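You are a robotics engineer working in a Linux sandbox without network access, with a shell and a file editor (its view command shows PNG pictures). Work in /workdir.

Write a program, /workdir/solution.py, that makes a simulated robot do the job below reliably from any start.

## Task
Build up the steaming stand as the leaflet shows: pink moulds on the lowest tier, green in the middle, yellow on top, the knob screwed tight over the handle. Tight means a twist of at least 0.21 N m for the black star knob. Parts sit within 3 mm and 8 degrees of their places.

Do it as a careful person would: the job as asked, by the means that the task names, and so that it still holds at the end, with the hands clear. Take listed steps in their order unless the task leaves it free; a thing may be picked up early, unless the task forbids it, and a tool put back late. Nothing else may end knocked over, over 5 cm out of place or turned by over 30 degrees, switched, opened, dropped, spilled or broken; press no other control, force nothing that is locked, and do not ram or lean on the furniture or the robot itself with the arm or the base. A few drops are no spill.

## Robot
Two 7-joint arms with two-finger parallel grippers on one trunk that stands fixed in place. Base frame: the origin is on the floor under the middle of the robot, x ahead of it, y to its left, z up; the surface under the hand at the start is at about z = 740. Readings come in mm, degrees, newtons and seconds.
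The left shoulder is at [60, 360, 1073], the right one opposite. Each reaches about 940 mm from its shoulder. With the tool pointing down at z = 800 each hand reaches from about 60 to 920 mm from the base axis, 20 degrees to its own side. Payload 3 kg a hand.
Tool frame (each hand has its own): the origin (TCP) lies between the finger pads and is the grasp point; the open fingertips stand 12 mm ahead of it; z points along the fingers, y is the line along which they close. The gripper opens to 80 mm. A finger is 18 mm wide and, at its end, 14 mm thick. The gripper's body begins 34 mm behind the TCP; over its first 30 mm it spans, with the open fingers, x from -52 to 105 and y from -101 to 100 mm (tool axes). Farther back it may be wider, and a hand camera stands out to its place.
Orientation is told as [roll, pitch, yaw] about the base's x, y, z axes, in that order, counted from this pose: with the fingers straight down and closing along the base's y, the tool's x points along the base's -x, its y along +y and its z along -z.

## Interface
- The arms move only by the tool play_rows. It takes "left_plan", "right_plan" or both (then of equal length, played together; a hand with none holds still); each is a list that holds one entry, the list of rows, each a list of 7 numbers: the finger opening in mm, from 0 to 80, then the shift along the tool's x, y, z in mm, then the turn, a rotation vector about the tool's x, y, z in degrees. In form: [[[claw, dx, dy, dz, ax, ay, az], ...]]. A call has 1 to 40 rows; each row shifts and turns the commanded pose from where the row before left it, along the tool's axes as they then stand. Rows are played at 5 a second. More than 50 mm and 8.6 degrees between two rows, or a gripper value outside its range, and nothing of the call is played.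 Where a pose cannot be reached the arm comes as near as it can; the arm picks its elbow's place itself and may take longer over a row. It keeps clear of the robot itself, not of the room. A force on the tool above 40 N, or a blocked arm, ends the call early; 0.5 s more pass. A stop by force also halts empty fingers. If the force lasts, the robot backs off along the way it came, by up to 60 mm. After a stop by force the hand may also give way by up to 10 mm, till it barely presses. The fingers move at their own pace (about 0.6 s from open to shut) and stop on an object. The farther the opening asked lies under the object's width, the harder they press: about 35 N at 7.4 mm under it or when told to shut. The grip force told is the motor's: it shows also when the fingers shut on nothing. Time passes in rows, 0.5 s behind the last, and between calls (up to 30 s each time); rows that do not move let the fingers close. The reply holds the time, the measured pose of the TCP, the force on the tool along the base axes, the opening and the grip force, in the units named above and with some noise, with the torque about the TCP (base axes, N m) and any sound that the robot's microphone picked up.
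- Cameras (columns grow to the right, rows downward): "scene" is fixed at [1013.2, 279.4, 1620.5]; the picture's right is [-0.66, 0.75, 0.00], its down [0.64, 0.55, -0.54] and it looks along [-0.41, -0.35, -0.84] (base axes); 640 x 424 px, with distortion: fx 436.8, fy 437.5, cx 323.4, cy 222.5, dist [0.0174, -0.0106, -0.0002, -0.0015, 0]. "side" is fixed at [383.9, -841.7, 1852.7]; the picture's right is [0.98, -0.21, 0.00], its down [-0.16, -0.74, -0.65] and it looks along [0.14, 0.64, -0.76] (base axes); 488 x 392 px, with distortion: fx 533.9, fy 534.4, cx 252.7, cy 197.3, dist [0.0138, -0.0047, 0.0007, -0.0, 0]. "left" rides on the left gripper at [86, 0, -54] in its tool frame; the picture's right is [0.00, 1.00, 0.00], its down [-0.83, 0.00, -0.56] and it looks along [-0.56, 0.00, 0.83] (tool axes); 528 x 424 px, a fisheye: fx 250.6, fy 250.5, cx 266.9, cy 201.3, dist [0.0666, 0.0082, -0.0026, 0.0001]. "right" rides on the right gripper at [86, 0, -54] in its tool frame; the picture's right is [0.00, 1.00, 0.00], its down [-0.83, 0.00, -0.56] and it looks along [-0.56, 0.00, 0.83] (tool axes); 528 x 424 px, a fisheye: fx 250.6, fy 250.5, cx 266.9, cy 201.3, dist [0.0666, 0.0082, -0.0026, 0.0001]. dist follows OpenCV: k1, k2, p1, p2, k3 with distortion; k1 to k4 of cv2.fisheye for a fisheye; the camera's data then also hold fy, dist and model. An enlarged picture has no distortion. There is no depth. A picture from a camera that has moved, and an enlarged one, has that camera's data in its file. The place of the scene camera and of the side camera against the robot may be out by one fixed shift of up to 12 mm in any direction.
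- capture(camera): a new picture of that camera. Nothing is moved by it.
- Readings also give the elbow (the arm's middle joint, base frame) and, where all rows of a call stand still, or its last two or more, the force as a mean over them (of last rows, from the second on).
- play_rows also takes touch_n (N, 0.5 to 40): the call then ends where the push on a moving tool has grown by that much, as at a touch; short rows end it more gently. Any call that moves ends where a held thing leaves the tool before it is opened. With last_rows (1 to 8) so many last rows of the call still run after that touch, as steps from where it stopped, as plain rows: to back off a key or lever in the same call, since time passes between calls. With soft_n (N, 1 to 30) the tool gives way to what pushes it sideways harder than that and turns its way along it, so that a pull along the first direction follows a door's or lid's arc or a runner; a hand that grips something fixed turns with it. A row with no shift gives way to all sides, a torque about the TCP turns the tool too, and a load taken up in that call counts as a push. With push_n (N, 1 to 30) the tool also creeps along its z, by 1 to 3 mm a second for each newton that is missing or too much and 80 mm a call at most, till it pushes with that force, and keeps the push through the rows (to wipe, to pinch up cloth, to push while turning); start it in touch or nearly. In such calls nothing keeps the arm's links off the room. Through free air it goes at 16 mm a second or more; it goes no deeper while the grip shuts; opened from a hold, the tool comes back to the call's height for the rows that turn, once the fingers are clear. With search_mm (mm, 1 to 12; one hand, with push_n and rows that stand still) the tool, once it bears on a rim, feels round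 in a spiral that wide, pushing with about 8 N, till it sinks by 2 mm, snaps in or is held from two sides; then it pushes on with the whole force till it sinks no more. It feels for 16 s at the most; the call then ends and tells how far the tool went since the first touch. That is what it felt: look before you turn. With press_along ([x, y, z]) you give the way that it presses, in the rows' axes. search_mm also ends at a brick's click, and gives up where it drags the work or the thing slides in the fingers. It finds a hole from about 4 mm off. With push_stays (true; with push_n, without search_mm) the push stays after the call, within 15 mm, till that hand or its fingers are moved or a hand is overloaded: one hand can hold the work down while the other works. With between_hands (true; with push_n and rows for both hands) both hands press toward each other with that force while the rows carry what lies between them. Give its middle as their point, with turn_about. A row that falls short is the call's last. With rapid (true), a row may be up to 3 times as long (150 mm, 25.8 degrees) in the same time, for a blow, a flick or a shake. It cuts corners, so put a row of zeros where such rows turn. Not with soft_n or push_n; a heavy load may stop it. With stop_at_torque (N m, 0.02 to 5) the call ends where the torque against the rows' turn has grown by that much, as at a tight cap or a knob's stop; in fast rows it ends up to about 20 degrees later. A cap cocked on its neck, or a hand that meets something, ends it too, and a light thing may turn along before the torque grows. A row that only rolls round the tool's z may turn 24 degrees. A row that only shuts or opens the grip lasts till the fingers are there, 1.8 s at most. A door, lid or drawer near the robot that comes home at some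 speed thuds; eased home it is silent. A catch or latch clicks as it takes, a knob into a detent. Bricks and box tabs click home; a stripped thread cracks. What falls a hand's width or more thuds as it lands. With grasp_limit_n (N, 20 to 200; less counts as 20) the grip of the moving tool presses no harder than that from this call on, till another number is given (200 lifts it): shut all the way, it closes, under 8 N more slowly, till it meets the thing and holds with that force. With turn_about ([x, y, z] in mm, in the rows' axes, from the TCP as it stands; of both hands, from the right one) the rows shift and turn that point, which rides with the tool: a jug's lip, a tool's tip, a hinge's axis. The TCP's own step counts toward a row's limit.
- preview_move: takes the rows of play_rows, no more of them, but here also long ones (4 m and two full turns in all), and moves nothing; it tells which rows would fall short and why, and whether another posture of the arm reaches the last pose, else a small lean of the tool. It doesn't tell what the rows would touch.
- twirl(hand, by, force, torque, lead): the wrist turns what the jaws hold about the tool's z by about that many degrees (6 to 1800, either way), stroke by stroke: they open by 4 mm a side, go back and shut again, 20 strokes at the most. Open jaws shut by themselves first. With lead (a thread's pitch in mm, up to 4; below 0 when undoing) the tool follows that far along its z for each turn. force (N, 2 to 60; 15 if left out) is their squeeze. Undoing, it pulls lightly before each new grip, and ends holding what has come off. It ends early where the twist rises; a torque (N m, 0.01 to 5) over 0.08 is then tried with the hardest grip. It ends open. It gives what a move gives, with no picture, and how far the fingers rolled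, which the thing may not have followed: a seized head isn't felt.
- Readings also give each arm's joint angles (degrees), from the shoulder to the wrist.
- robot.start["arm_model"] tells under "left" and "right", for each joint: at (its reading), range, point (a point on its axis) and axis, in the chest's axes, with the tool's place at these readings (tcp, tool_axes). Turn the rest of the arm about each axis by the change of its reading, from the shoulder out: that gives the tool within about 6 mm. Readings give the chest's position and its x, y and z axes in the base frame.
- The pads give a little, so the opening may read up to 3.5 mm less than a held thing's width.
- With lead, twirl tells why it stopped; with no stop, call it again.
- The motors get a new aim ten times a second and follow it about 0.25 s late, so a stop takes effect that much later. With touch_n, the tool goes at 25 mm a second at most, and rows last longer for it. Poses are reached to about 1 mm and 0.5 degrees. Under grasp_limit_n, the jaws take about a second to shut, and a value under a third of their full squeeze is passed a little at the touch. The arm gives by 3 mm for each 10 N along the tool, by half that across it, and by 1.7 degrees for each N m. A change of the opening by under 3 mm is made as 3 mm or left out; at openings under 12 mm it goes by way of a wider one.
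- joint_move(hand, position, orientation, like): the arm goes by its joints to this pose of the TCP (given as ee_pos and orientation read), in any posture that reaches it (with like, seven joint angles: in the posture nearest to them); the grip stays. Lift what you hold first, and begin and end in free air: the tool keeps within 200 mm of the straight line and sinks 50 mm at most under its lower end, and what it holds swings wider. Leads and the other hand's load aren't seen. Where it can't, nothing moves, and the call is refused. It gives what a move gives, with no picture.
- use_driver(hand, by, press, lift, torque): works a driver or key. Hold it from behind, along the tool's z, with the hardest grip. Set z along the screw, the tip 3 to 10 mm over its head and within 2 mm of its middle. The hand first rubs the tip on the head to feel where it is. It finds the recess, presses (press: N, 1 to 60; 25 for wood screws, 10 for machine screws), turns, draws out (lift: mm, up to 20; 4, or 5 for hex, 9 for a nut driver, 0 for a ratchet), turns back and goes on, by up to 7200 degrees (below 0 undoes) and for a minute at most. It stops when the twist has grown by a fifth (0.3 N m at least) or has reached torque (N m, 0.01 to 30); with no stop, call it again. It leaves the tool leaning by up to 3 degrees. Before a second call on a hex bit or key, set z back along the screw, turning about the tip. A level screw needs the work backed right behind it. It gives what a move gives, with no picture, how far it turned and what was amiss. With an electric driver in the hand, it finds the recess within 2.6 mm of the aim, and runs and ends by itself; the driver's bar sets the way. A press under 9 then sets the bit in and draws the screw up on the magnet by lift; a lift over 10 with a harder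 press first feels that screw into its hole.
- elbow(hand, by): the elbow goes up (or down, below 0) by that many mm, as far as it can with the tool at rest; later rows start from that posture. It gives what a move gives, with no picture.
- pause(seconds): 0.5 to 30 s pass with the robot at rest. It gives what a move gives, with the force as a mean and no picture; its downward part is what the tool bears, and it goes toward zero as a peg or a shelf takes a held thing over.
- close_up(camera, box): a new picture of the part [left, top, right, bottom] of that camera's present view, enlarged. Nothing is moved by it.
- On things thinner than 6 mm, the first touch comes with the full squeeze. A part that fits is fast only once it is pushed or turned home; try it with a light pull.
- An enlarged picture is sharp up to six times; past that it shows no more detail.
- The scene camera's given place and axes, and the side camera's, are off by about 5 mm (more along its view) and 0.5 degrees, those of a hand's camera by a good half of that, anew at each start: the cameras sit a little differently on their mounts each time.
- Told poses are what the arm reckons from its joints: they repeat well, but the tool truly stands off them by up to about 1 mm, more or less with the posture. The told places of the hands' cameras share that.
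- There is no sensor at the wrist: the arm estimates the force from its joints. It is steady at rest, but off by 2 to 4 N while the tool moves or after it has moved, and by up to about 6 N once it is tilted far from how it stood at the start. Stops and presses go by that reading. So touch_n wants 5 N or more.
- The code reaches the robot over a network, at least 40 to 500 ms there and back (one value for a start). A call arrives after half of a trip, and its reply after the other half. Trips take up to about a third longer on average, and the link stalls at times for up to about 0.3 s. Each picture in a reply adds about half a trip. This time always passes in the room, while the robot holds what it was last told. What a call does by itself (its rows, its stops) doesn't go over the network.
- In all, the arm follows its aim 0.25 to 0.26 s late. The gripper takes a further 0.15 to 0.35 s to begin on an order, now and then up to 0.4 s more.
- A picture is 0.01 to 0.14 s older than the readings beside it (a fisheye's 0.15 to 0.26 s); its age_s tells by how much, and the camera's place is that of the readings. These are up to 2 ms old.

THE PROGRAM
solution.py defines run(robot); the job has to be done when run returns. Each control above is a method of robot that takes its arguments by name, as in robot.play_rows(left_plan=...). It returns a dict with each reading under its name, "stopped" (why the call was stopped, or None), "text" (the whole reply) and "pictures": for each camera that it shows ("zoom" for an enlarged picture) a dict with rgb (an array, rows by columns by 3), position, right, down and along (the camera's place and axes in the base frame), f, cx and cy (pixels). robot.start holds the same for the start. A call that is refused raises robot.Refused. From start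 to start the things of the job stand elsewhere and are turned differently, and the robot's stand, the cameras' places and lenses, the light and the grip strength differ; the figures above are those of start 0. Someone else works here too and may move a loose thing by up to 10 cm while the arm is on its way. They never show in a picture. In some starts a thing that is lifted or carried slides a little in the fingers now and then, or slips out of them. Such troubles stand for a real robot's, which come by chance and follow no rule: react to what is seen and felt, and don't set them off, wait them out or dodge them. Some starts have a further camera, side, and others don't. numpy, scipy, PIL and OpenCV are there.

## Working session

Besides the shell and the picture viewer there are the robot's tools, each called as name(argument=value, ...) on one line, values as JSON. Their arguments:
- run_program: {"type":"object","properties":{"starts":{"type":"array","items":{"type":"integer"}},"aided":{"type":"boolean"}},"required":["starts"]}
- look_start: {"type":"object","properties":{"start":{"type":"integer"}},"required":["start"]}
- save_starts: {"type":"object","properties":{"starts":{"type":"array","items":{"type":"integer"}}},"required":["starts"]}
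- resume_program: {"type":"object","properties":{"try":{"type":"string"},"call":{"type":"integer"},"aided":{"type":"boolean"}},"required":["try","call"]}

Start 0 reads:
clock: 0.0
left_ee_pos: [501.7, 210.6, 1012.0]
left_orientation: [0.0, 0.1, -0.1]
left_force: [0.0, 0.0, 0.0]
left_moment: [0.0, 0.0, 0.0]
left_gripper_width: 80.0
left_grip_force: 0.2
left_joint angles: [12.8, -9.6, 5.8, 138.8, 1.3, 50.8, 17.6]
left_elbow: [86.1, 345.7, 1398.0]
right_ee_pos: [503.2, -202.5, 1009.6]
right_orientation: [0.0, 0.0, 0.0]
right_force: [0.0, 0.0, 0.0]
right_moment: [0.0, 0.0, 0.0]
right_gripper_width: 80.0
right_grip_force: 0.1
right_joint angles: [13.5, -8.7, 6.0, 138.3, 1.2, 50.4, 18.7]
right_elbow: [90.0, -344.0, 1398.0]
chest position: [0.1, 0.1, 1073.1]
chest axes: [[1.0, 0.0, 0.0], [0.0, 1.0, 0.0], [0.0, 0.0, 1.0]]
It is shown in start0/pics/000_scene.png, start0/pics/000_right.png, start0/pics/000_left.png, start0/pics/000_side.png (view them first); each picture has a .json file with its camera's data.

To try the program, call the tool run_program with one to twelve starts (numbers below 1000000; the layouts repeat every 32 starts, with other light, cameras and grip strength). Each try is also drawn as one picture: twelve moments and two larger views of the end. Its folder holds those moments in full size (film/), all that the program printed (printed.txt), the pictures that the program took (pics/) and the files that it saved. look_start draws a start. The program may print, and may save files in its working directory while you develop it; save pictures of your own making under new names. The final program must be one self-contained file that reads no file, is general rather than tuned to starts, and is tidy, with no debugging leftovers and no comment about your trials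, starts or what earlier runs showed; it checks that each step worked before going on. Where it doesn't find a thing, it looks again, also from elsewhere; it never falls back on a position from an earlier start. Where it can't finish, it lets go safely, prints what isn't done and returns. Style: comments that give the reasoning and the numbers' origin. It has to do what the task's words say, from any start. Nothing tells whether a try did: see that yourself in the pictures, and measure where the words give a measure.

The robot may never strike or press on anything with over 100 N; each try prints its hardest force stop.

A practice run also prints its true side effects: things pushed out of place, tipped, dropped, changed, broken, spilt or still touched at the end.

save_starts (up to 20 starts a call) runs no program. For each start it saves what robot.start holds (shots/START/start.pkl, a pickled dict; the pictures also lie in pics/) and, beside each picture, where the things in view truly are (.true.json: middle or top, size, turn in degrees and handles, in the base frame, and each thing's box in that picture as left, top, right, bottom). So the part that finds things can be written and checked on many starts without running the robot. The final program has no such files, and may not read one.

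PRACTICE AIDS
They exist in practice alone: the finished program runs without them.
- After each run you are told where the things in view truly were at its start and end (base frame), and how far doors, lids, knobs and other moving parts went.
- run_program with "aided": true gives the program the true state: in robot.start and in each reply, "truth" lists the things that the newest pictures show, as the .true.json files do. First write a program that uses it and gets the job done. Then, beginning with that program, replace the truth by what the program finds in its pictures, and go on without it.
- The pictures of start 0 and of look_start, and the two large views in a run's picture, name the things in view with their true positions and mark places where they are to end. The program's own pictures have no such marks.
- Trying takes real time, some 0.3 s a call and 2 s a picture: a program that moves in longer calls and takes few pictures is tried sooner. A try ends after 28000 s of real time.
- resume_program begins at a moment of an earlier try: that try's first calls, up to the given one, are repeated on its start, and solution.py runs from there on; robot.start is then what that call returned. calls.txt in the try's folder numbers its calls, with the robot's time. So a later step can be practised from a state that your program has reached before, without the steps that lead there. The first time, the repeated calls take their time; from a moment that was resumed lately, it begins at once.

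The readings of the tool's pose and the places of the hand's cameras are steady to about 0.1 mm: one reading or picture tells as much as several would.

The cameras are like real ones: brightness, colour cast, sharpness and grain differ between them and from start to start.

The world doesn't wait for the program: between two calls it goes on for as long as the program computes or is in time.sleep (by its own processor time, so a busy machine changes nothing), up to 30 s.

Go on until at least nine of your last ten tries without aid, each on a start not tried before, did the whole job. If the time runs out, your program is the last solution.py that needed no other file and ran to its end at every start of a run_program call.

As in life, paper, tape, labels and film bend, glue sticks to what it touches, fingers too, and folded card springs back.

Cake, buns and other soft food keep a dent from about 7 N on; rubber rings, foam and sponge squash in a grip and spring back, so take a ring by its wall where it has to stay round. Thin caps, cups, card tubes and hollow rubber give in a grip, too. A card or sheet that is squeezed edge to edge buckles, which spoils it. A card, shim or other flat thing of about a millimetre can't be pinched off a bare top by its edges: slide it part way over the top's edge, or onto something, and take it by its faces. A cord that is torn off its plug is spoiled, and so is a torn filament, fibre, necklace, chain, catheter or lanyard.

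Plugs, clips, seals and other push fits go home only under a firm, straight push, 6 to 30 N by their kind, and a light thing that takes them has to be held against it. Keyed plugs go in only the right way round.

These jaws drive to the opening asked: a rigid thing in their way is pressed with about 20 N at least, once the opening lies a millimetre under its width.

```bash
cd /workdir; ls -laR . | head -60; cat start0/pics/*.json | head -150; nproc; free -g; python3 --version
```

```text
.:
total 16
drwxr-xr-x  4 agent agent 4096 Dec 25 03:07 .
drwxr-xr-x 22 root  root  4096 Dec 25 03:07 ..
drwxr-xr-x  2 agent agent 4096 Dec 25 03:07 pics
drwxr-xr-x  3 agent agent 4096 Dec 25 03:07 start0

./pics:
total 8
drwxr-xr-x 2 agent agent 4096 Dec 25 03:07 .
drwxr-xr-x 4 agent agent 4096 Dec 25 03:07 ..

./start0:
total 12
drwxr-xr-x 3 agent agent 4096 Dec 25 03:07 .
drwxr-xr-x 4 agent agent 4096 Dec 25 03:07 ..
drwxr-xr-x 2 agent agent 4096 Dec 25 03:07 pics

./start0/pics:
total 1500
drwxr-xr-x 2 agent agent   4096 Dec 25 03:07 .
drwxr-xr-x 3 agent agent   4096 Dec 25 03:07 ..
-rw-r--r-- 1 agent agent    271 Jan  1  1970 000_left.json
-rw-r--r-- 1 agent agent 373343 Jan  1  1970 000_left.png
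-rw-r--r-- 1 agent agent    271 Jan  1  1970 000_right.json
-rw-r--r-- 1 agent agent 348170 Jan  1  1970 000_right.png
-rw-r--r-- 1 agent agent    277 Jan  1  1970 000_scene.json
-rw-r--r-- 1 agent agent 479430 Jan  1  1970 000_scene.png
-rw-r--r-- 1 agent agent    273 Jan  1  1970 000_side.json
-rw-r--r-- 1 agent agent 296909 Jan  1  1970 000_side.png
{"position": [415.5, 211.4, 1067.0], "right": [-0.0001, 1.0, -0.0007], "down": [0.8282, 0.0005, 0.5604], "along": [0.5604, -0.0005, -0.8282], "f": 250.6, "cx": 266.9, "cy": 201.3, "fy": 250.5, "dist": [0.0666, 0.0082, -0.0026, 0.0001], "model": "fisheye", "age_s": 0.225}{"position": [416.6, -202.8, 1063.7], "right": [-0.0006, 1.0, -0.0004], "down": [0.8276, 0.0007, 0.5614], "along": [0.5614, 0.0001, -0.8276], "f": 250.6, "cx": 266.9, "cy": 201.3, "fy": 250.5, "dist": [0.0666, 0.0082, -0.0026, 0.0001], "model": "fisheye", "age_s": 0.224}{"position": [1013.2, 279.4, 1620.5], "right": [-0.6563, 0.7545, 0.0], "down": [0.6365, 0.5536, -0.5371], "along": [-0.4053, -0.3525, -0.8435], "f": 436.8, "cx": 323.4, "cy": 222.5, "fy": 437.5, "dist": [0.0174, -0.0106, -0.0002, -0.0015, 0], "model": "radial", "age_s": 0.031}{"position": [383.9, -841.7, 1852.7], "right": [0.9783, -0.2072, 0.0], "down": [-0.1568, -0.7402, -0.6539], "along": [0.1355, 0.6397, -0.7566], "f": 533.9, "cx": 252.7, "cy": 197.3, "fy": 534.4, "dist": [0.0138, -0.0047, 0.0007, -0.0, 0], "model": "radial", "age_s": 0.026}2
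               total        used        free      shared  buff/cache   available
Mem:               3           0           3           0           0           3
Swap:              0           0           0
Python 3.13.15
```

View /workdir/start0/pics/000_scene.png

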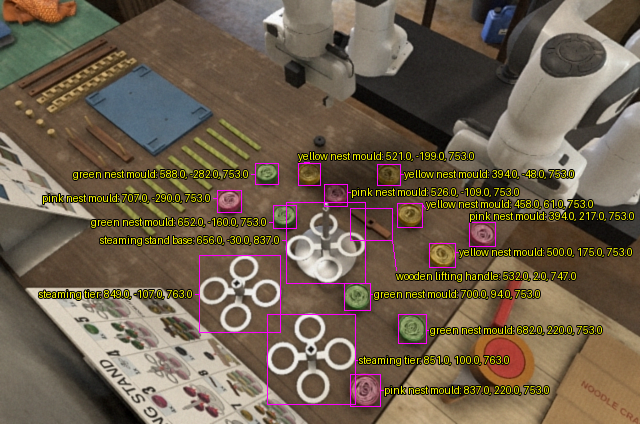

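View /workdir/start0/pics/000_right.png

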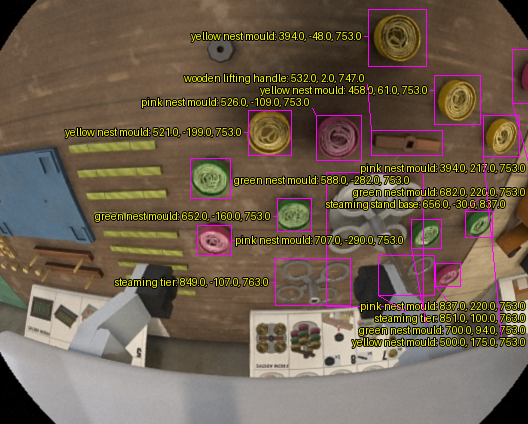

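View /workdir/start0/pics/000_left.png

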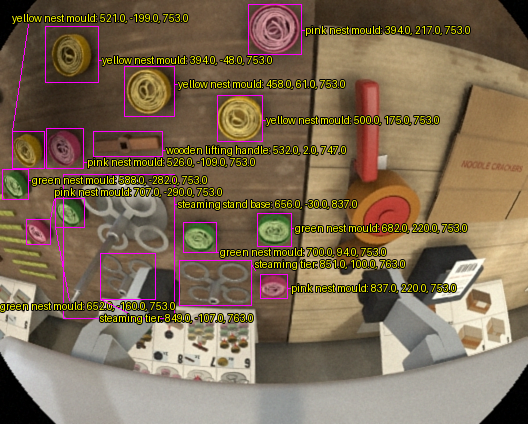

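View /workdir/start0/pics/000_side.png

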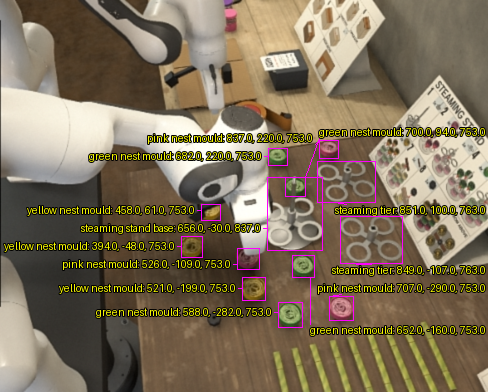

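save_starts(starts=[0,1,2,3,4,5,6,7,8,9,10,11,12,13,14,15])

```text
shots/0: start.pkl, pics/000_scene.true.json, pics/000_right.true.json, pics/000_left.true.json, pics/000_side.true.json
shots/1: start.pkl, pics/000_scene.true.json, pics/000_right.true.json, pics/000_left.true.json, pics/000_side.true.json
shots/2: start.pkl, pics/000_scene.true.json, pics/000_right.true.json, pics/000_left.true.json, pics/000_side.true.json
shots/3: start.pkl, pics/000_scene.true.json, pics/000_right.true.json, pics/000_left.true.json, pics/000_side.true.json
shots/4: start.pkl, pics/000_scene.true.json, pics/000_right.true.json, pics/000_left.true.json, pics/000_side.true.json
shots/5: start.pkl, pics/000_scene.true.json, pics/000_right.true.json, pics/000_left.true.json, pics/000_side.true.json
shots/6: start.pkl, pics/000_scene.true.json, pics/000_right.true.json, pics/000_left.true.json, pics/000_side.true.json
shots/7: start.pkl, pics/000_scene.true.json, pics/000_right.true.json, pics/000_left.true.json, pics/000_side.true.json
shots/8: start.pkl, pics/000_scene.true.json, pics/000_right.true.json, pics/000_left.true.json, pics/000_side.true.json
shots/9: start.pkl, pics/000_scene.true.json, pics/000_right.true.json, pics/000_left.true.json, pics/000_side.true.json
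shots/10: start.pkl, pics/000_scene.true.json, pics/000_right.true.json, pics/000_left.true.json, pics/000_side.true.json
shots/11: start.pkl, pics/000_scene.true.json, pics/000_right.true.json, pics/000_left.true.json, pics/000_side.true.json
shots/12: start.pkl, pics/000_scene.true.json, pics/000_right.true.json, pics/000_left.true.json, pics/000_side.true.json
shots/13: start.pkl, pics/000_scene.true.json, pics/000_right.true.json, pics/000_left.true.json, pics/000_side.true.json
shots/14: start.pkl, pics/000_scene.true.json, pics/000_right.true.json, pics/000_left.true.json, pics/000_side.true.json
shots/15: start.pkl, pics/000_scene.true.json, pics/000_right.true.json, pics/000_left.true.json, pics/000_side.true.json
```

```bash
cd /workdir; ls -R shots | head -40; cat shots/0/pics/*scene*.true.json; python3 -c "
import pickle
d=pickle.load(open('shots/0/start.pkl','rb'))
for k,v in d.items():
    if k=='pictures':
        for c,p in v.items(): print(c,{a:(b if a!='rgb' else b.shape) for a,b in p.items()})
    else: print(k,v)
"; pip list 2>/dev/null
```

```text
shots:
0
1
10
11
12
13
14
15
2
3
4
5
6
7
8
9

shots/0:
pics
start.pkl

shots/0/pics:
000_left.json
000_left.png
000_left.true.json
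000_right.json
000_right.png
000_right.true.json
000_scene.json
000_scene.png
000_scene.true.json
000_side.json
000_side.png
000_side.true.json

shots/1:
pics
start.pkl

{"time_s": 0.0, "things": [{"name": "steaming stand base", "centre": [656.0, -30.0, 837.0], "size": [142.0, 142.0, 195.0], "yaw": -90.0, "tilt": 0, "foot_top_z": [740.0, 935.0], "box": [286, 202, 365, 283]}, {"name": "pink nest mould", "centre": [394.0, 217.0, 753.0], "size": [54.0, 54.0, 26.0], "yaw": 166.0, "tilt": 0, "foot_top_z": [740.0, 766.0], "box": [469, 222, 495, 246]}, {"name": "pink nest mould", "centre": [707.0, -290.0, 753.0], "size": [54.0, 54.0, 26.0], "yaw": -93.0, "tilt": 0, "foot_top_z": [740.0, 766.0], "box": [217, 190, 241, 212]}, {"name": "pink nest mould", "centre": [837.0, 220.0, 753.0], "size": [54.0, 54.0, 26.0], "yaw": -16.0, "tilt": 0, "foot_top_z": [740.0, 766.0], "box": [350, 374, 380, 406]}, {"name": "pink nest mould", "centre": [526.0, -109.0, 753.0], "size": [54.0, 54.0, 26.0], "yaw": -150.0, "tilt": 0, "foot_top_z": [740.0, 766.0], "box": [324, 184, 347, 206]}, {"name": "steaming tier", "centre": [851.0, 100.0, 763.0], "size": [142.0, 142.0, 46.0], "yaw": -90.0, "tilt": 0, "foot_top_z": [740.0, 786.0], "box": [267, 314, 355, 404]}, {"name": "green nest mould", "centre": [682.0, 220.0, 753.0], "size": [54.0, 54.0, 26.0], "yaw": 48.0, "tilt": 0, "foot_top_z": [740.0, 766.0], "box": [398, 314, 426, 343]}, {"name": "green nest mould", "centre": [588.0, -282.0, 753.0], "size": [54.0, 54.0, 26.0], "yaw": 56.0, "tilt": 0, "foot_top_z": [740.0, 766.0], "box": [255, 163, 278, 184]}, {"name": "green nest mould", "centre": [652.0, -160.0, 753.0], "size": [54.0, 54.0, 26.0], "yaw": 73.0, "tilt": 0, "foot_top_z": [740.0, 766.0], "box": [273, 205, 296, 228]}, {"name": "green nest mould",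 "centre": [700.0, 94.0, 753.0], "size": [54.0, 54.0, 26.0], "yaw": 112.0, "tilt": 0, "foot_top_z": [740.0, 766.0], "box": [344, 283, 370, 310]}, {"name": "steaming tier", "centre": [849.0, -107.0, 763.0], "size": [142.0, 142.0, 46.0], "yaw": -97.0, "tilt": 0, "foot_top_z": [740.0, 786.0], "box": [199, 255, 280, 332]}, {"name": "yellow nest mould", "centre": [500.0, 175.0, 753.0], "size": [54.0, 54.0, 26.0], "yaw": 22.0, "tilt": 0, "foot_top_z": [740.0, 766.0], "box": [429, 243, 455, 267]}, {"name": "yellow nest mould", "centre": [394.0, -48.0, 753.0], "size": [54.0, 54.0, 26.0], "yaw": 27.0, "tilt": 0, "foot_top_z": [740.0, 766.0], "box": [377, 164, 400, 185]}, {"name": "yellow nest mould", "centre": [521.0, -199.0, 753.0], "size": [54.0, 54.0, 26.0], "yaw": 97.0, "tilt": 0, "foot_top_z": [740.0, 766.0], "box": [298, 163, 320, 185]}, {"name": "yellow nest mould", "centre": [458.0, 61.0, 753.0], "size": [54.0, 54.0, 26.0], "yaw": -36.0, "tilt": 0, "foot_top_z": [740.0, 766.0], "box": [397, 203, 422, 227]}, {"name": "wooden lifting handle", "centre": [532.0, 2.0, 747.0], "size": [110.0, 26.0, 14.0], "yaw": -90.0, "tilt": 0, "foot_top_z": [740.0, 754.0], "box": [350, 208, 392, 240]}]}stopped None
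text clock: 0.0
left_ee_pos: [501.7, 210.6, 1012.0]
left_orientation: [0.0, 0.1, -0.1]
left_force: [0.0, 0.0, 0.0]
left_moment: [0.0, 0.0, 0.0]
left_gripper_width: 80.0
left_grip_force: 0.2
left_joint angles: [12.8, -9.6, 5.8, 138.8, 1.3, 50.8, 17.6]
left_elbow: [86.1, 345.7, 1398.0]
right_ee_pos: [503.2, -202.5, 1009.6]
right_orientation: [0.0, 0.0, 0.0]
right_force: [0.0, 0.0, 0.0]
right_moment: [0.0, 0.0, 0.0]
right_gripper_width: 80.0
right_grip_force: 0.1
right_joint angles: [13.5, -8.7, 6.0, 138.3, 1.2, 50.4, 18.7]
right_elbow: [90.0, -344.0, 1398.0]
chest position: [0.1, 0.1, 1073.1]
chest axes: [[1.0, 0.0, 0.0], [0.0, 1.0, 0.0], [0.0, 0.0, 1.0]]
clock 0.0
left_ee_pos [501.7, 210.6, 1012.0]
left_orientation [0.0, 0.1, -0.1]
left_force [0.0, 0.0, 0.0]
left_moment [0.0, 0.0, 0.0]
left_gripper_width 80.0
left_grip_force 0.2
left_joint angles [12.8, -9.6, 5.8, 138.8, 1.3, 50.8, 17.6]
left_elbow [86.1, 345.7, 1398.0]
right_ee_pos [503.2, -202.5, 1009.6]
right_orientation [0.0, 0.0, 0.0]
right_force [0.0, 0.0, 0.0]
right_moment [0.0, 0.0, 0.0]
right_gripper_width 80.0
right_grip_force 0.1
right_joint angles [13.5, -8.7, 6.0, 138.3, 1.2, 50.4, 18.7]
right_elbow [90.0, -344.0, 1398.0]
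chest position [0.1, 0.1, 1073.1]
chest axes [[1.0, 0.0, 0.0], [0.0, 1.0, 0.0], [0.0, 0.0, 1.0]]
scene {'position': array([1013.2,  279.4, 1620.5]), 'right': array([-0.6563,  0.7545,  0.    ]), 'down': array([ 0.6365,  0.5536, -0.5371]), 'along': array([-0.4053, -0.3525, -0.8435]), 'f': 436.8, 'cx': 323.4, 'cy': 222.5, 'fy': 437.5, 'dist': array([ 0.0174, -0.0106, -0.0002, -0.0015,  0.    ]), 'model': 'radial', 'age_s': 0.031, 'rgb': (424, 640, 3)}
right {'position': array([ 416.6, -202.8, 1063.7]), 'right': array([-6.e-04,  1.e+00, -4.e-04]), 'down': array([8.276e-01, 7.000e-04, 5.614e-01]), 'along': array([ 5.614e-01,  1.000e-04, -8.276e-01]), 'f': 250.6, 'cx': 266.9, 'cy': 201.3, 'fy': 250.5, 'dist': array([ 0.0666,  0.0082, -0.0026,  0.0001]), 'model': 'fisheye', 'age_s': 0.224, 'rgb': (424, 528, 3)}
left {'position': array([ 415.5,  211.4, 1067. ]), 'right': array([-1.e-04,  1.e+00, -7.e-04]), 'down': array([8.282e-01, 5.000e-04, 5.604e-01]), 'along': array([ 5.604e-01, -5.000e-04, -8.282e-01]), 'f': 250.6, 'cx': 266.9, 'cy': 201.3, 'fy': 250.5, 'dist': array([ 0.0666,  0.0082, -0.0026,  0.0001]), 'model': 'fisheye', 'age_s': 0.225, 'rgb': (424, 528, 3)}
side {'position': array([ 383.9, -841.7, 1852.7]), 'right': array([ 0.9783, -0.2072,  0.    ]), 'down': array([-0.1568, -0.7402, -0.6539]), 'along': array([ 0.1355,  0.6397, -0.7566]), 'f': 533.9, 'cx': 252.7, 'cy': 197.3, 'fy': 534.4, 'dist': array([ 0.0138, -0.0047,  0.0007, -0.    ,  0.    ]), 'model': 'radial', 'age_s': 0.026, 'rgb': (392, 488, 3)}
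arm_model {'left': {'at': [12.75, -9.57, 5.83, 138.81, 1.3, 50.81, 17.61], 'range': [[-164.0, 164.0], [-99.0, 99.0], [-164.0, 164.0], [6.0, 174.0], [-164.0, 164.0], [-33.0, 179.0], [-209.0, 119.0]], 'point': [[60.0, 360.0, 0.0], [60.0, 360.0, 0.0], [8.7, 371.6, 311.6], [85.8, 345.6, 325.2], [418.2, 237.5, 146.0], [418.2, 237.5, 146.0], [501.8, 210.8, 38.9]], 'axis': [[0.0, 0.0, -1.0], [0.2207, 0.9753, 0.0], [0.1622, -0.0367, -0.9861], [0.3174, 0.9482, 0.0169], [-0.7374, 0.2355, 0.6331], [0.3037, 0.9528, -0.0007], [0.0017, 0.0002, 1.0]], 'slides': [False, False, False, False, False, False, False], 'tcp': [501.7, 210.7, -61.1], 'tool_axes': [[-1.0, 0.0011, 0.0017], [0.0011, 1.0, -0.0002], [-0.0017, -0.0002, -1.0]]}, 'right': {'at': [13.54, -8.73, 5.96, 138.27, 1.18, 50.43, 18.7], 'range': [[-164.0, 164.0], [-99.0, 99.0], [-164.0, 164.0], [6.0, 174.0], [-164.0, 164.0], [-33.0, 179.0], [-209.0, 119.0]], 'point': [[60.0, -360.0, 0.0], [60.0, -360.0, 0.0], [13.4, -371.2, 312.3], [90.2, -343.9, 324.8], [419.8, -230.7, 143.7], [419.8, -230.7, 143.7], [503.2, -202.5, 36.6]], 'axis': [[0.0, 0.0, 1.0], [-0.2342, 0.9722, 0.0], [-0.1475, -0.0355, 0.9884], [-0.3326, 0.9429, -0.0157], [0.7301, 0.2469, -0.6372], [-0.3203, 0.9473, 0.0001], [-0.0003, 0.0, -1.0]], 'slides': [False, False, False, False, False, False, False], 'tcp': [503.1, -202.5, -63.4], 'tool_axes': [[-1.0, 0.0004, 0.0003], [0.0004, 1.0, 0.0], [-0.0003, 0.0, -1.0]]}}
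```

save_starts(starts=[16,17,18,19,20,21,22,23,24,25,26,27,28,29,30,31])

```text
shots/16: start.pkl, pics/000_scene.true.json, pics/000_right.true.json, pics/000_left.true.json, pics/000_side.true.json
shots/17: start.pkl, pics/000_scene.true.json, pics/000_right.true.json, pics/000_left.true.json, pics/000_side.true.json
shots/18: start.pkl, pics/000_scene.true.json, pics/000_right.true.json, pics/000_left.true.json, pics/000_side.true.json
shots/19: start.pkl, pics/000_scene.true.json, pics/000_right.true.json, pics/000_left.true.json, pics/000_side.true.json
shots/20: start.pkl, pics/000_scene.true.json, pics/000_right.true.json, pics/000_left.true.json, pics/000_side.true.json
shots/21: start.pkl, pics/000_scene.true.json, pics/000_right.true.json, pics/000_left.true.json, pics/000_side.true.json
shots/22: start.pkl, pics/000_scene.true.json, pics/000_right.true.json, pics/000_left.true.json, pics/000_side.true.json
shots/23: start.pkl, pics/000_scene.true.json, pics/000_right.true.json, pics/000_left.true.json, pics/000_side.true.json
shots/24: start.pkl, pics/000_scene.true.json, pics/000_right.true.json, pics/000_left.true.json, pics/000_side.true.json
shots/25: start.pkl, pics/000_scene.true.json, pics/000_right.true.json, pics/000_left.true.json, pics/000_side.true.json
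shots/26: start.pkl, pics/000_scene.true.json, pics/000_right.true.json, pics/000_left.true.json, pics/000_side.true.json
shots/27: start.pkl, pics/000_scene.true.json, pics/000_right.true.json, pics/000_left.true.json, pics/000_side.true.json
shots/28: start.pkl, pics/000_scene.true.json, pics/000_right.true.json, pics/000_left.true.json, pics/000_side.true.json
shots/29: start.pkl, pics/000_scene.true.json, pics/000_right.true.json, pics/000_left.true.json, pics/000_side.true.json
shots/30: start.pkl, pics/000_scene.true.json, pics/000_right.true.json, pics/000_left.true.json, pics/000_side.true.json
shots/31: start.pkl, pics/000_scene.true.json, pics/000_right.true.json, pics/000_left.true.json, pics/000_side.true.json
```

```bash
cd /workdir; mkdir -p dev view; cat > dev/sheet.py <<'E'
import pickle,numpy as np,cv2,sys,json,glob
from PIL import Image
ids=[int(a) for a in sys.argv[2:]]
ims=[]
for i in ids:
    d=pickle.load(open(f'shots/{i}/start.pkl','rb'))
    im=d['pictures'][sys.argv[1]]['rgb'].copy()
    im=cv2.resize(im,(640,424)) if sys.argv[1]=='scene' else im
    cv2.putText(im,str(i),(5,25),0,0.9,(255,255,0),2)
    ims.append(im)
rows=[np.hstack(ims[k:k+3]) for k in range(0,len(ims),3)]
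Image.fromarray(np.vstack(rows)).save('view/sheet.png')
E
python3 dev/sheet.py scene 0 1 2 3 4 5 6 7 8
python3 - <<'E'
import json,glob,pickle
for i in range(32):
    seen={}
    for f in glob.glob(f'/workdir/shots/{i}/pics/*.true.json'):
        for t in json.load(open(f))['things']:
            seen[(t['name'],tuple(t['centre']))]=t
    d=pickle.load(open(f'/workdir/shots/{i}/start.pkl','rb'))
    print(i,list(d['pictures']),d['pictures']['scene']['position'],d['pictures']['scene']['rgb'].shape,d['left_ee_pos'],d['chest position'])
    for k,t in seen.items():
        if 'mould' not in t['name']: print('    ',t['name'],t['centre'],t['size'],t['yaw'],t['foot_top_z'])
    m=[t for t in seen.values() if 'mould' in t['name']]
    print('    ',len(m),set(tuple(t['size']) for t in m))
E
```

```text
0 ['scene', 'right', 'left', 'side'] [1013.2  279.4 1620.5] (424, 640, 3) [501.7, 210.6, 1012.0] [0.1, 0.1, 1073.1]
     steaming stand base [656.0, -30.0, 837.0] [142.0, 142.0, 195.0] -90.0 [740.0, 935.0]
     steaming tier [851.0, 100.0, 763.0] [142.0, 142.0, 46.0] -90.0 [740.0, 786.0]
     steaming tier [849.0, -107.0, 763.0] [142.0, 142.0, 46.0] -97.0 [740.0, 786.0]
     wooden lifting handle [532.0, 2.0, 747.0] [110.0, 26.0, 14.0] -90.0 [740.0, 754.0]
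     12 {(54.0, 54.0, 26.0)}
1 ['scene', 'right', 'left', 'side'] [ -241.4 -1588.1  2196.8] (424, 640, 3) [593.3, 199.6, 1041.8] [0.1, 0.0, 1073.1]
     steaming stand base [666.0, -139.0, 837.0] [142.0, 142.0, 195.0] -91.0 [740.0, 935.0]
     steaming tier [851.0, 0.0, 763.0] [142.0, 142.0, 46.0] -90.0 [740.0, 786.0]
     steaming tier [851.0, -260.0, 763.0] [142.0, 142.0, 46.0] -90.0 [740.0, 786.0]
     wooden lifting handle [449.0, 4.0, 747.0] [110.0, 26.0, 14.0] -73.0 [740.0, 754.0]
     12 {(54.0, 54.0, 26.0)}
2 ['scene', 'right', 'left', 'side'] [ 522.6 -602.9 1607.6] (424, 640, 3) [571.7, 282.0, 1075.9] [0.0, 0.1, 1072.8]
     steaming stand base [657.0, 35.0, 837.0] [142.0, 142.0, 195.0] 178.0 [740.0, 935.0]
     steaming tier [851.0, 100.0, 763.0] [142.0, 142.0, 46.0] -90.0 [740.0, 786.0]
     steaming tier [822.0, -157.0, 763.0] [142.0, 142.0, 46.0] -91.0 [740.0, 786.0]
     wooden lifting handle [562.0, -110.0, 747.0] [110.0, 26.0, 14.0] -87.0 [740.0, 754.0]
     12 {(54.0, 54.0, 26.0)}
3 ['scene', 'right', 'left', 'side'] [ 399.  -810.1 1384.6] (424, 640, 3) [613.0, 270.7, 1095.5] [0.2, -0.1, 1073.0]
     steaming stand base [679.0, -15.0, 837.0] [142.0, 142.0, 195.0] -101.0 [740.0, 935.0]
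     steaming tier [851.0, 100.0, 763.0] [142.0, 142.0, 46.0] -90.0 [740.0, 786.0]
     steaming tier [851.0, -160.0, 763.0] [142.0, 142.0, 46.0] -90.0 [740.0, 786.0]
     wooden lifting handle [498.0, -73.0, 747.0] [110.0, 26.0, 14.0] -88.0 [740.0, 754.0]
     12 {(54.0, 54.0, 26.0)}
4 ['scene', 'right', 'left', 'side'] [ 613.8 -682.4 1484.4] (424, 640, 3) [545.7, 174.2, 1048.3] [0.1, 0.0, 1073.0]
     steaming stand base [706.0, -80.0, 837.0] [142.0, 142.0, 195.0] -90.0 [740.0, 935.0]
     steaming tier [832.0, 97.0, 763.0] [142.0, 142.0, 46.0] -84.0 [740.0, 786.0]
     steaming tier [892.0, -195.0, 763.0] [142.0, 142.0, 46.0] -86.0 [740.0, 786.0]
     wooden lifting handle [851.0, -52.0, 747.0] [110.0, 26.0, 14.0] -6.0 [740.0, 754.0]
     12 {(54.0, 54.0, 26.0)}
5 ['scene', 'right', 'left', 'side'] [  83.8 -777.3 1617.6] (424, 640, 3) [514.3, 339.4, 1039.2] [-0.2, -0.0, 1073.1]
     steaming stand base [699.0, 31.0, 837.0] [142.0, 142.0, 195.0] -79.0 [740.0, 935.0]
     steaming tier [901.0, 150.0, 763.0] [142.0, 142.0, 46.0] -90.0 [740.0, 786.0]
     steaming tier [901.0, -110.0, 763.0] [142.0, 142.0, 46.0] -90.0 [740.0, 786.0]
     wooden lifting handle [514.0, 59.0, 747.0] [110.0, 26.0, 14.0] -172.0 [740.0, 754.0]
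     12 {(54.0, 54.0, 26.0)}
6 ['scene', 'right', 'left', 'side'] [  226.  -1039.4  1625.1] (424, 640, 3) [622.3, 127.9, 1085.3] [-0.1, -0.0, 1073.1]
     steaming stand base [634.0, -121.0, 837.0] [142.0, 142.0, 195.0] -91.0 [740.0, 935.0]
     steaming tier [837.0, 44.0, 763.0] [142.0, 142.0, 46.0] -91.0 [740.0, 786.0]
     steaming tier [815.0, -243.0, 763.0] [142.0, 142.0, 46.0] -100.0 [740.0, 786.0]
     wooden lifting handle [510.0, -42.0, 747.0] [110.0, 26.0, 14.0] -98.0 [740.0, 754.0]
     12 {(54.0, 54.0, 26.0)}
7 ['scene', 'right', 'left', 'side'] [ 946.   568.7 1525.6] (424, 640, 3) [497.3, 272.3, 1077.9] [0.1, -0.3, 1073.0]
     steaming stand base [653.0, 63.0, 837.0] [142.0, 142.0, 195.0] -93.0 [740.0, 935.0]
     steaming tier [827.0, 213.0, 763.0] [142.0, 142.0, 46.0] -88.0 [740.0, 786.0]
     steaming tier [851.0, -60.0, 763.0] [142.0, 142.0, 46.0] -90.0 [740.0, 786.0]
     wooden lifting handle [515.0, 82.0, 747.0] [110.0, 26.0, 14.0] -92.0 [740.0, 754.0]
     12 {(54.0, 54.0, 26.0)}
8 ['scene', 'right', 'left', 'side'] [1029.9 -477.6 1564.8] (424, 640, 3) [623.1, 221.2, 1020.5] [-0.0, 0.0, 1073.1]
     steaming stand base [723.0, -23.0, 837.0] [142.0, 142.0, 195.0] -88.0 [740.0, 935.0]
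     steaming tier [901.0, 100.0, 763.0] [142.0, 142.0, 46.0] -90.0 [740.0, 786.0]
     steaming tier [897.0, -118.0, 763.0] [142.0, 142.0, 46.0] -92.0 [740.0, 786.0]
     wooden lifting handle [579.0, -40.0, 747.0] [110.0, 26.0, 14.0] -104.0 [740.0, 754.0]
     12 {(54.0, 54.0, 26.0)}
9 ['scene', 'right', 'left', 'side'] [ 557.6  699.1 1419.7] (424, 640, 3) [472.2, 230.2, 1086.5] [0.0, 0.1, 1072.9]
     steaming stand base [712.0, -16.0, 837.0] [142.0, 142.0, 195.0] -83.0 [740.0, 935.0]
     steaming tier [902.0, 100.0, 763.0] [142.0, 142.0, 46.0] -91.0 [740.0, 786.0]
     steaming tier [888.0, -130.0, 763.0] [142.0, 142.0, 46.0] -82.0 [740.0, 786.0]
     wooden lifting handle [563.0, -38.0, 747.0] [110.0, 26.0, 14.0] 43.0 [740.0, 754.0]
     12 {(54.0, 54.0, 26.0)}
10 ['scene', 'right', 'left', 'side'] [ 484.5 -798.7 1522. ] (424, 640, 3) [519.9, 183.8, 1002.7] [-0.2, 0.1, 1072.9]
     steaming stand base [673.0, -66.0, 837.0] [142.0, 142.0, 195.0] -92.0 [740.0, 935.0]
     steaming tier [855.0, 34.0, 763.0] [142.0, 142.0, 46.0] -91.0 [740.0, 786.0]
     steaming tier [855.0, -213.0, 763.0] [142.0, 142.0, 46.0] -93.0 [740.0, 786.0]
     wooden lifting handle [503.0, -45.0, 747.0] [110.0, 26.0, 14.0] 9.0 [740.0, 754.0]
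     12 {(54.0, 54.0, 26.0)}
11 ['scene', 'right', 'left', 'side'] [ 425.7 -639.3 1475.3] (424, 640, 3) [431.3, 310.7, 1024.5] [0.0, 0.0, 1073.0]
     steaming stand base [680.0, 78.0, 837.0] [142.0, 142.0, 195.0] -88.0 [740.0, 935.0]
     steaming tier [851.0, 200.0, 763.0] [142.0, 142.0, 46.0] -90.0 [740.0, 786.0]
     steaming tier [851.0, -60.0, 763.0] [142.0, 142.0, 46.0] -90.0 [740.0, 786.0]
     wooden lifting handle [515.0, 143.0, 747.0] [110.0, 26.0, 14.0] 22.0 [740.0, 754.0]
     12 {(54.0, 54.0, 26.0)}
12 ['scene', 'right', 'left', 'side'] [ 369.9 -778.5 1804.8] (424, 640, 3) [482.5, 239.5, 1012.6] [-0.0, -0.1, 1073.1]
     steaming stand base [673.0, -35.0, 837.0] [142.0, 142.0, 195.0] -95.0 [740.0, 935.0]
     steaming tier [851.0, 100.0, 763.0] [142.0, 142.0, 46.0] -90.0 [740.0, 786.0]
     steaming tier [851.0, -160.0, 763.0] [142.0, 142.0, 46.0] -90.0 [740.0, 786.0]
     wooden lifting handle [536.0, 19.0, 747.0] [110.0, 26.0, 14.0] -104.0 [740.0, 754.0]
     12 {(54.0, 54.0, 26.0)}
13 ['scene', 'right', 'left', 'side'] [ 324.8 -905.6 1662.8] (424, 640, 3) [535.5, 265.6, 1016.3] [-0.1, -0.1, 1073.1]
     steaming stand base [680.0, -30.0, 837.0] [142.0, 142.0, 195.0] -97.0 [740.0, 935.0]
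     steaming tier [851.0, 100.0, 763.0] [142.0, 142.0, 46.0] -90.0 [740.0, 786.0]
     steaming tier [851.0, -160.0, 763.0] [142.0, 142.0, 46.0] -90.0 [740.0, 786.0]
     wooden lifting handle [477.0, 2.0, 747.0] [110.0, 26.0, 14.0] 87.0 [740.0, 754.0]
     12 {(54.0, 54.0, 26.0)}
14 ['scene', 'right', 'left', 'side'] [  64.2 -744.1 1707.5] (424, 640, 3) [515.9, 269.4, 1062.0] [-0.2, 0.0, 1073.0]
     steaming stand base [633.0, 27.0, 837.0] [142.0, 142.0, 195.0] -90.0 [740.0, 935.0]
     steaming tier [851.0, 150.0, 763.0] [142.0, 142.0, 46.0] -90.0 [740.0, 786.0]
     steaming tier [796.0, -113.0, 763.0] [142.0, 142.0, 46.0] -87.0 [740.0, 786.0]
     wooden lifting handle [404.0, 104.0, 747.0] [110.0, 26.0, 14.0] 39.0 [740.0, 754.0]
     12 {(54.0, 54.0, 26.0)}
15 ['scene', 'right', 'left', 'side'] [1004.9  623.7 1884.7] (424, 640, 3) [464.2, 238.8, 1027.4] [0.2, -0.2, 1073.0]
     steaming stand base [650.0, -29.0, 837.0] [142.0, 142.0, 195.0] -90.0 [740.0, 935.0]
     steaming tier [843.0, 51.0, 763.0] [142.0, 142.0, 46.0] -93.0 [740.0, 786.0]
     steaming tier [851.0, -160.0, 763.0] [142.0, 142.0, 46.0] -90.0 [740.0, 786.0]
     wooden lifting handle [464.0, -7.0, 747.0] [110.0, 26.0, 14.0] 177.0 [740.0, 754.0]
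     12 {(54.0, 54.0, 26.0)}
16 ['scene', 'right', 'left', 'side'] [  188.1 -1072.4  1655.7] (424, 640, 3) [574.2, 201.9, 1091.7] [-0.2, -0.0, 1073.1]
     steaming stand base [689.0, -219.0, 837.0] [142.0, 142.0, 195.0] -96.0 [740.0, 935.0]
     steaming tier [849.0, -13.0, 763.0] [142.0, 142.0, 46.0] -84.0 [740.0, 786.0]
     steaming tier [851.0, -260.0, 763.0] [142.0, 142.0, 46.0] -90.0 [740.0, 786.0]
     wooden lifting handle [462.0, -75.0, 747.0] [110.0, 26.0, 14.0] -21.0 [740.0, 754.0]
     12 {(54.0, 54.0, 26.0)}
17 ['scene', 'right', 'left', 'side'] [ 374.9 -642.  1429.7] (424, 640, 3) [620.9, 287.4, 1017.4] [0.1, -0.0, 1073.0]
     steaming stand base [665.0, -23.0, 837.0] [142.0, 142.0, 195.0] -86.0 [740.0, 935.0]
     steaming tier [833.0, 74.0, 763.0] [142.0, 142.0, 46.0] -90.0 [740.0, 786.0]
     steaming tier [856.0, -162.0, 763.0] [142.0, 142.0, 46.0] -91.0 [740.0, 786.0]
     wooden lifting handle [549.0, -39.0, 747.0] [110.0, 26.0, 14.0] -95.0 [740.0, 754.0]
     12 {(54.0, 54.0, 26.0)}
18 ['scene', 'right', 'left', 'side'] [ 183.8  560.1 1333.9] (424, 640, 3) [603.6, 252.3, 1062.3] [0.1, -0.1, 1073.0]
     steaming stand base [650.0, -53.0, 837.0] [142.0, 142.0, 195.0] -91.0 [740.0, 935.0]
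     steaming tier [858.0, 89.0, 763.0] [142.0, 142.0, 46.0] -92.0 [740.0, 786.0]
     steaming tier [838.0, -164.0, 763.0] [142.0, 142.0, 46.0] -90.0 [740.0, 786.0]
     wooden lifting handle [420.0, 19.0, 747.0] [110.0, 26.0, 14.0] -16.0 [740.0, 754.0]
     12 {(54.0, 54.0, 26.0)}
19 ['scene', 'right', 'left', 'side'] [ 206.  -796.2 1375. ] (424, 640, 3) [637.3, 263.6, 1061.4] [-0.1, 0.0, 1073.1]
     steaming stand base [649.0, -79.0, 837.0] [142.0, 142.0, 195.0] -169.0 [740.0, 935.0]
     steaming tier [846.0, 24.0, 763.0] [142.0, 142.0, 46.0] -100.0 [740.0, 786.0]
     steaming tier [856.0, -213.0, 763.0] [142.0, 142.0, 46.0] -89.0 [740.0, 786.0]
     wooden lifting handle [448.0, -106.0, 747.0] [110.0, 26.0, 14.0] -104.0 [740.0, 754.0]
     12 {(54.0, 54.0, 26.0)}
20 ['scene', 'right', 'left', 'side'] [ 519.4 -606.7 1501.7] (424, 640, 3) [604.1, 340.2, 1055.2] [-0.1, 0.1, 1072.9]
     steaming stand base [656.0, -19.0, 837.0] [142.0, 142.0, 195.0] -100.0 [740.0, 935.0]
     steaming tier [850.0, 84.0, 763.0] [142.0, 142.0, 46.0] -87.0 [740.0, 786.0]
     steaming tier [851.0, -160.0, 763.0] [142.0, 142.0, 46.0] -90.0 [740.0, 786.0]
     wooden lifting handle [602.0, 193.0, 747.0] [110.0, 26.0, 14.0] -86.0 [740.0, 754.0]
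     12 {(54.0, 54.0, 26.0)}
21 ['scene', 'right', 'left', 'side'] [ 419.  -648.7 1508.5] (424, 640, 3) [514.9, 261.5, 1003.4] [-0.0, -0.1, 1073.0]
     steaming stand base [664.0, -17.0, 837.0] [142.0, 142.0, 195.0] 4.0 [740.0, 935.0]
     steaming tier [836.0, 75.0, 763.0] [142.0, 142.0, 46.0] -97.0 [740.0, 786.0]
     steaming tier [854.0, -155.0, 763.0] [142.0, 142.0, 46.0] -89.0 [740.0, 786.0]
     wooden lifting handle [535.0, 9.0, 747.0] [110.0, 26.0, 14.0] -79.0 [740.0, 754.0]
     12 {(54.0, 54.0, 26.0)}
22 ['scene', 'right', 'left', 'side'] [ 404.4 -732.  1360.9] (424, 640, 3) [485.4, 315.8, 1040.5] [-0.1, -0.1, 1073.1]
     steaming stand base [653.0, -21.0, 837.0] [142.0, 142.0, 195.0] -89.0 [740.0, 935.0]
     steaming tier [851.0, 100.0, 763.0] [142.0, 142.0, 46.0] -90.0 [740.0, 786.0]
     steaming tier [851.0, -160.0, 763.0] [142.0, 142.0, 46.0] -90.0 [740.0, 786.0]
     wooden lifting handle [440.0, 88.0, 747.0] [110.0, 26.0, 14.0] 71.0 [740.0, 754.0]
     12 {(54.0, 54.0, 26.0)}
23 ['scene', 'right', 'left', 'side'] [   48.6 -1179.7  2104.7] (424, 640, 3) [640.2, 192.5, 1017.1] [0.2, 0.1, 1072.9]
     steaming stand base [611.0, -147.0, 837.0] [142.0, 142.0, 195.0] -90.0 [740.0, 935.0]
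     steaming tier [791.0, -84.0, 763.0] [142.0, 142.0, 46.0] -80.0 [740.0, 786.0]
     steaming tier [824.0, -258.0, 763.0] [142.0, 142.0, 46.0] -88.0 [740.0, 786.0]
     wooden lifting handle [438.0, -50.0, 747.0] [110.0, 26.0, 14.0] -12.0 [740.0, 754.0]
     12 {(54.0, 54.0, 26.0)}
24 ['scene', 'right', 'left', 'side'] [ 359.9 -711.  1326.4] (424, 640, 3) [597.9, 286.9, 1031.5] [-0.0, 0.1, 1073.2]
     steaming stand base [646.0, -28.0, 837.0] [142.0, 142.0, 195.0] -93.0 [740.0, 935.0]
     steaming tier [850.0, 21.0, 763.0] [142.0, 142.0, 46.0] -90.0 [740.0, 786.0]
     steaming tier [851.0, -160.0, 763.0] [142.0, 142.0, 46.0] -90.0 [740.0, 786.0]
     wooden lifting handle [524.0, -69.0, 747.0] [110.0, 26.0, 14.0] -106.0 [740.0, 754.0]
     12 {(54.0, 54.0, 26.0)}
25 ['scene', 'right', 'left', 'side'] [1061.8  326.3 1604.2] (424, 640, 3) [580.9, 287.6, 1085.1] [-0.2, 0.1, 1073.0]
     steaming stand base [701.0, 21.0, 837.0] [142.0, 142.0, 195.0] -95.0 [740.0, 935.0]
     steaming tier [901.0, 150.0, 763.0] [142.0, 142.0, 46.0] -90.0 [740.0, 786.0]
     steaming tier [901.0, -110.0, 763.0] [142.0, 142.0, 46.0] -90.0 [740.0, 786.0]
     wooden lifting handle [593.0, 80.0, 747.0] [110.0, 26.0, 14.0] -93.0 [740.0, 754.0]
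     12 {(54.0, 54.0, 26.0)}
26 ['scene', 'right', 'left', 'side'] [  227.2 -1133.5  2021.6] (424, 640, 3) [596.1, 311.4, 1101.9] [0.1, -0.1, 1072.9]
     steaming stand base [667.0, -16.0, 837.0] [142.0, 142.0, 195.0] 89.0 [740.0, 935.0]
     steaming tier [858.0, 68.0, 763.0] [142.0, 142.0, 46.0] 179.0 [740.0, 786.0]
     steaming tier [855.0, -148.0, 763.0] [142.0, 142.0, 46.0] -91.0 [740.0, 786.0]
     wooden lifting handle [550.0, 1.0, 747.0] [110.0, 26.0, 14.0] 102.0 [740.0, 754.0]
     12 {(54.0, 54.0, 26.0)}
27 ['scene', 'right', 'left', 'side'] [ -104.5 -1208.2  1708.9] (424, 640, 3) [626.0, 307.3, 1028.7] [0.1, 0.1, 1073.1]
     steaming stand base [734.0, -42.0, 837.0] [142.0, 142.0, 195.0] -84.0 [740.0, 935.0]
     steaming tier [908.0, 98.0, 763.0] [142.0, 142.0, 46.0] -89.0 [740.0, 786.0]
     steaming tier [907.0, -226.0, 763.0] [142.0, 142.0, 46.0] -1.0 [740.0, 786.0]
     wooden lifting handle [521.0, -17.0, 747.0] [110.0, 26.0, 14.0] 38.0 [740.0, 754.0]
     12 {(54.0, 54.0, 26.0)}
28 ['scene', 'right', 'left', 'side'] [ 897.6 -615.  1432.9] (424, 640, 3) [548.5, 351.8, 1083.4] [0.2, 0.0, 1073.1]
     steaming stand base [733.0, 15.0, 837.0] [142.0, 142.0, 195.0] -82.0 [740.0, 935.0]
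     steaming tier [901.0, 150.0, 763.0] [142.0, 142.0, 46.0] -90.0 [740.0, 786.0]
     steaming tier [901.0, -110.0, 763.0] [142.0, 142.0, 46.0] -90.0 [740.0, 786.0]
     wooden lifting handle [476.0, 131.0, 747.0] [110.0, 26.0, 14.0] -55.0 [740.0, 754.0]
     12 {(54.0, 54.0, 26.0)}
29 ['scene', 'right', 'left', 'side'] [ 445.4 -663.5 1450.7] (424, 640, 3) [542.1, 309.6, 1056.8] [0.0, -0.0, 1073.0]
     steaming stand base [652.0, -45.0, 837.0] [142.0, 142.0, 195.0] -93.0 [740.0, 935.0]
     steaming tier [851.0, 100.0, 763.0] [142.0, 142.0, 46.0] -90.0 [740.0, 786.0]
     steaming tier [851.0, -160.0, 763.0] [142.0, 142.0, 46.0] -90.0 [740.0, 786.0]
     wooden lifting handle [462.0, 172.0, 747.0] [110.0, 26.0, 14.0] 92.0 [740.0, 754.0]
     12 {(54.0, 54.0, 26.0)}
30 ['scene', 'right', 'left', 'side'] [1008.2 -266.  1674.4] (424, 640, 3) [594.6, 318.1, 1008.2] [0.0, -0.0, 1073.0]
     steaming stand base [647.0, 42.0, 837.0] [142.0, 142.0, 195.0] -89.0 [740.0, 935.0]
     steaming tier [825.0, 131.0, 763.0] [142.0, 142.0, 46.0] 177.0 [740.0, 786.0]
     steaming tier [828.0, -81.0, 763.0] [142.0, 142.0, 46.0] -81.0 [740.0, 786.0]
     wooden lifting handle [531.0, 69.0, 747.0] [110.0, 26.0, 14.0] -103.0 [740.0, 754.0]
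     12 {(54.0, 54.0, 26.0)}
31 ['scene', 'right', 'left', 'side'] [   22.  -1301.6  1757.5] (424, 640, 3) [442.4, 291.7, 1086.1] [0.0, -0.1, 1073.0]
     steaming stand base [719.0, 6.0, 837.0] [142.0, 142.0, 195.0] -95.0 [740.0, 935.0]
     steaming tier [891.0, 143.0, 763.0] [142.0, 142.0, 46.0] -94.0 [740.0, 786.0]
     steaming tier [901.0, -110.0, 763.0] [142.0, 142.0, 46.0] -90.0 [740.0, 786.0]
     wooden lifting handle [594.0, 26.0, 747.0] [110.0, 26.0, 14.0] -80.0 [740.0, 754.0]
     12 {(54.0, 54.0, 26.0)}
```

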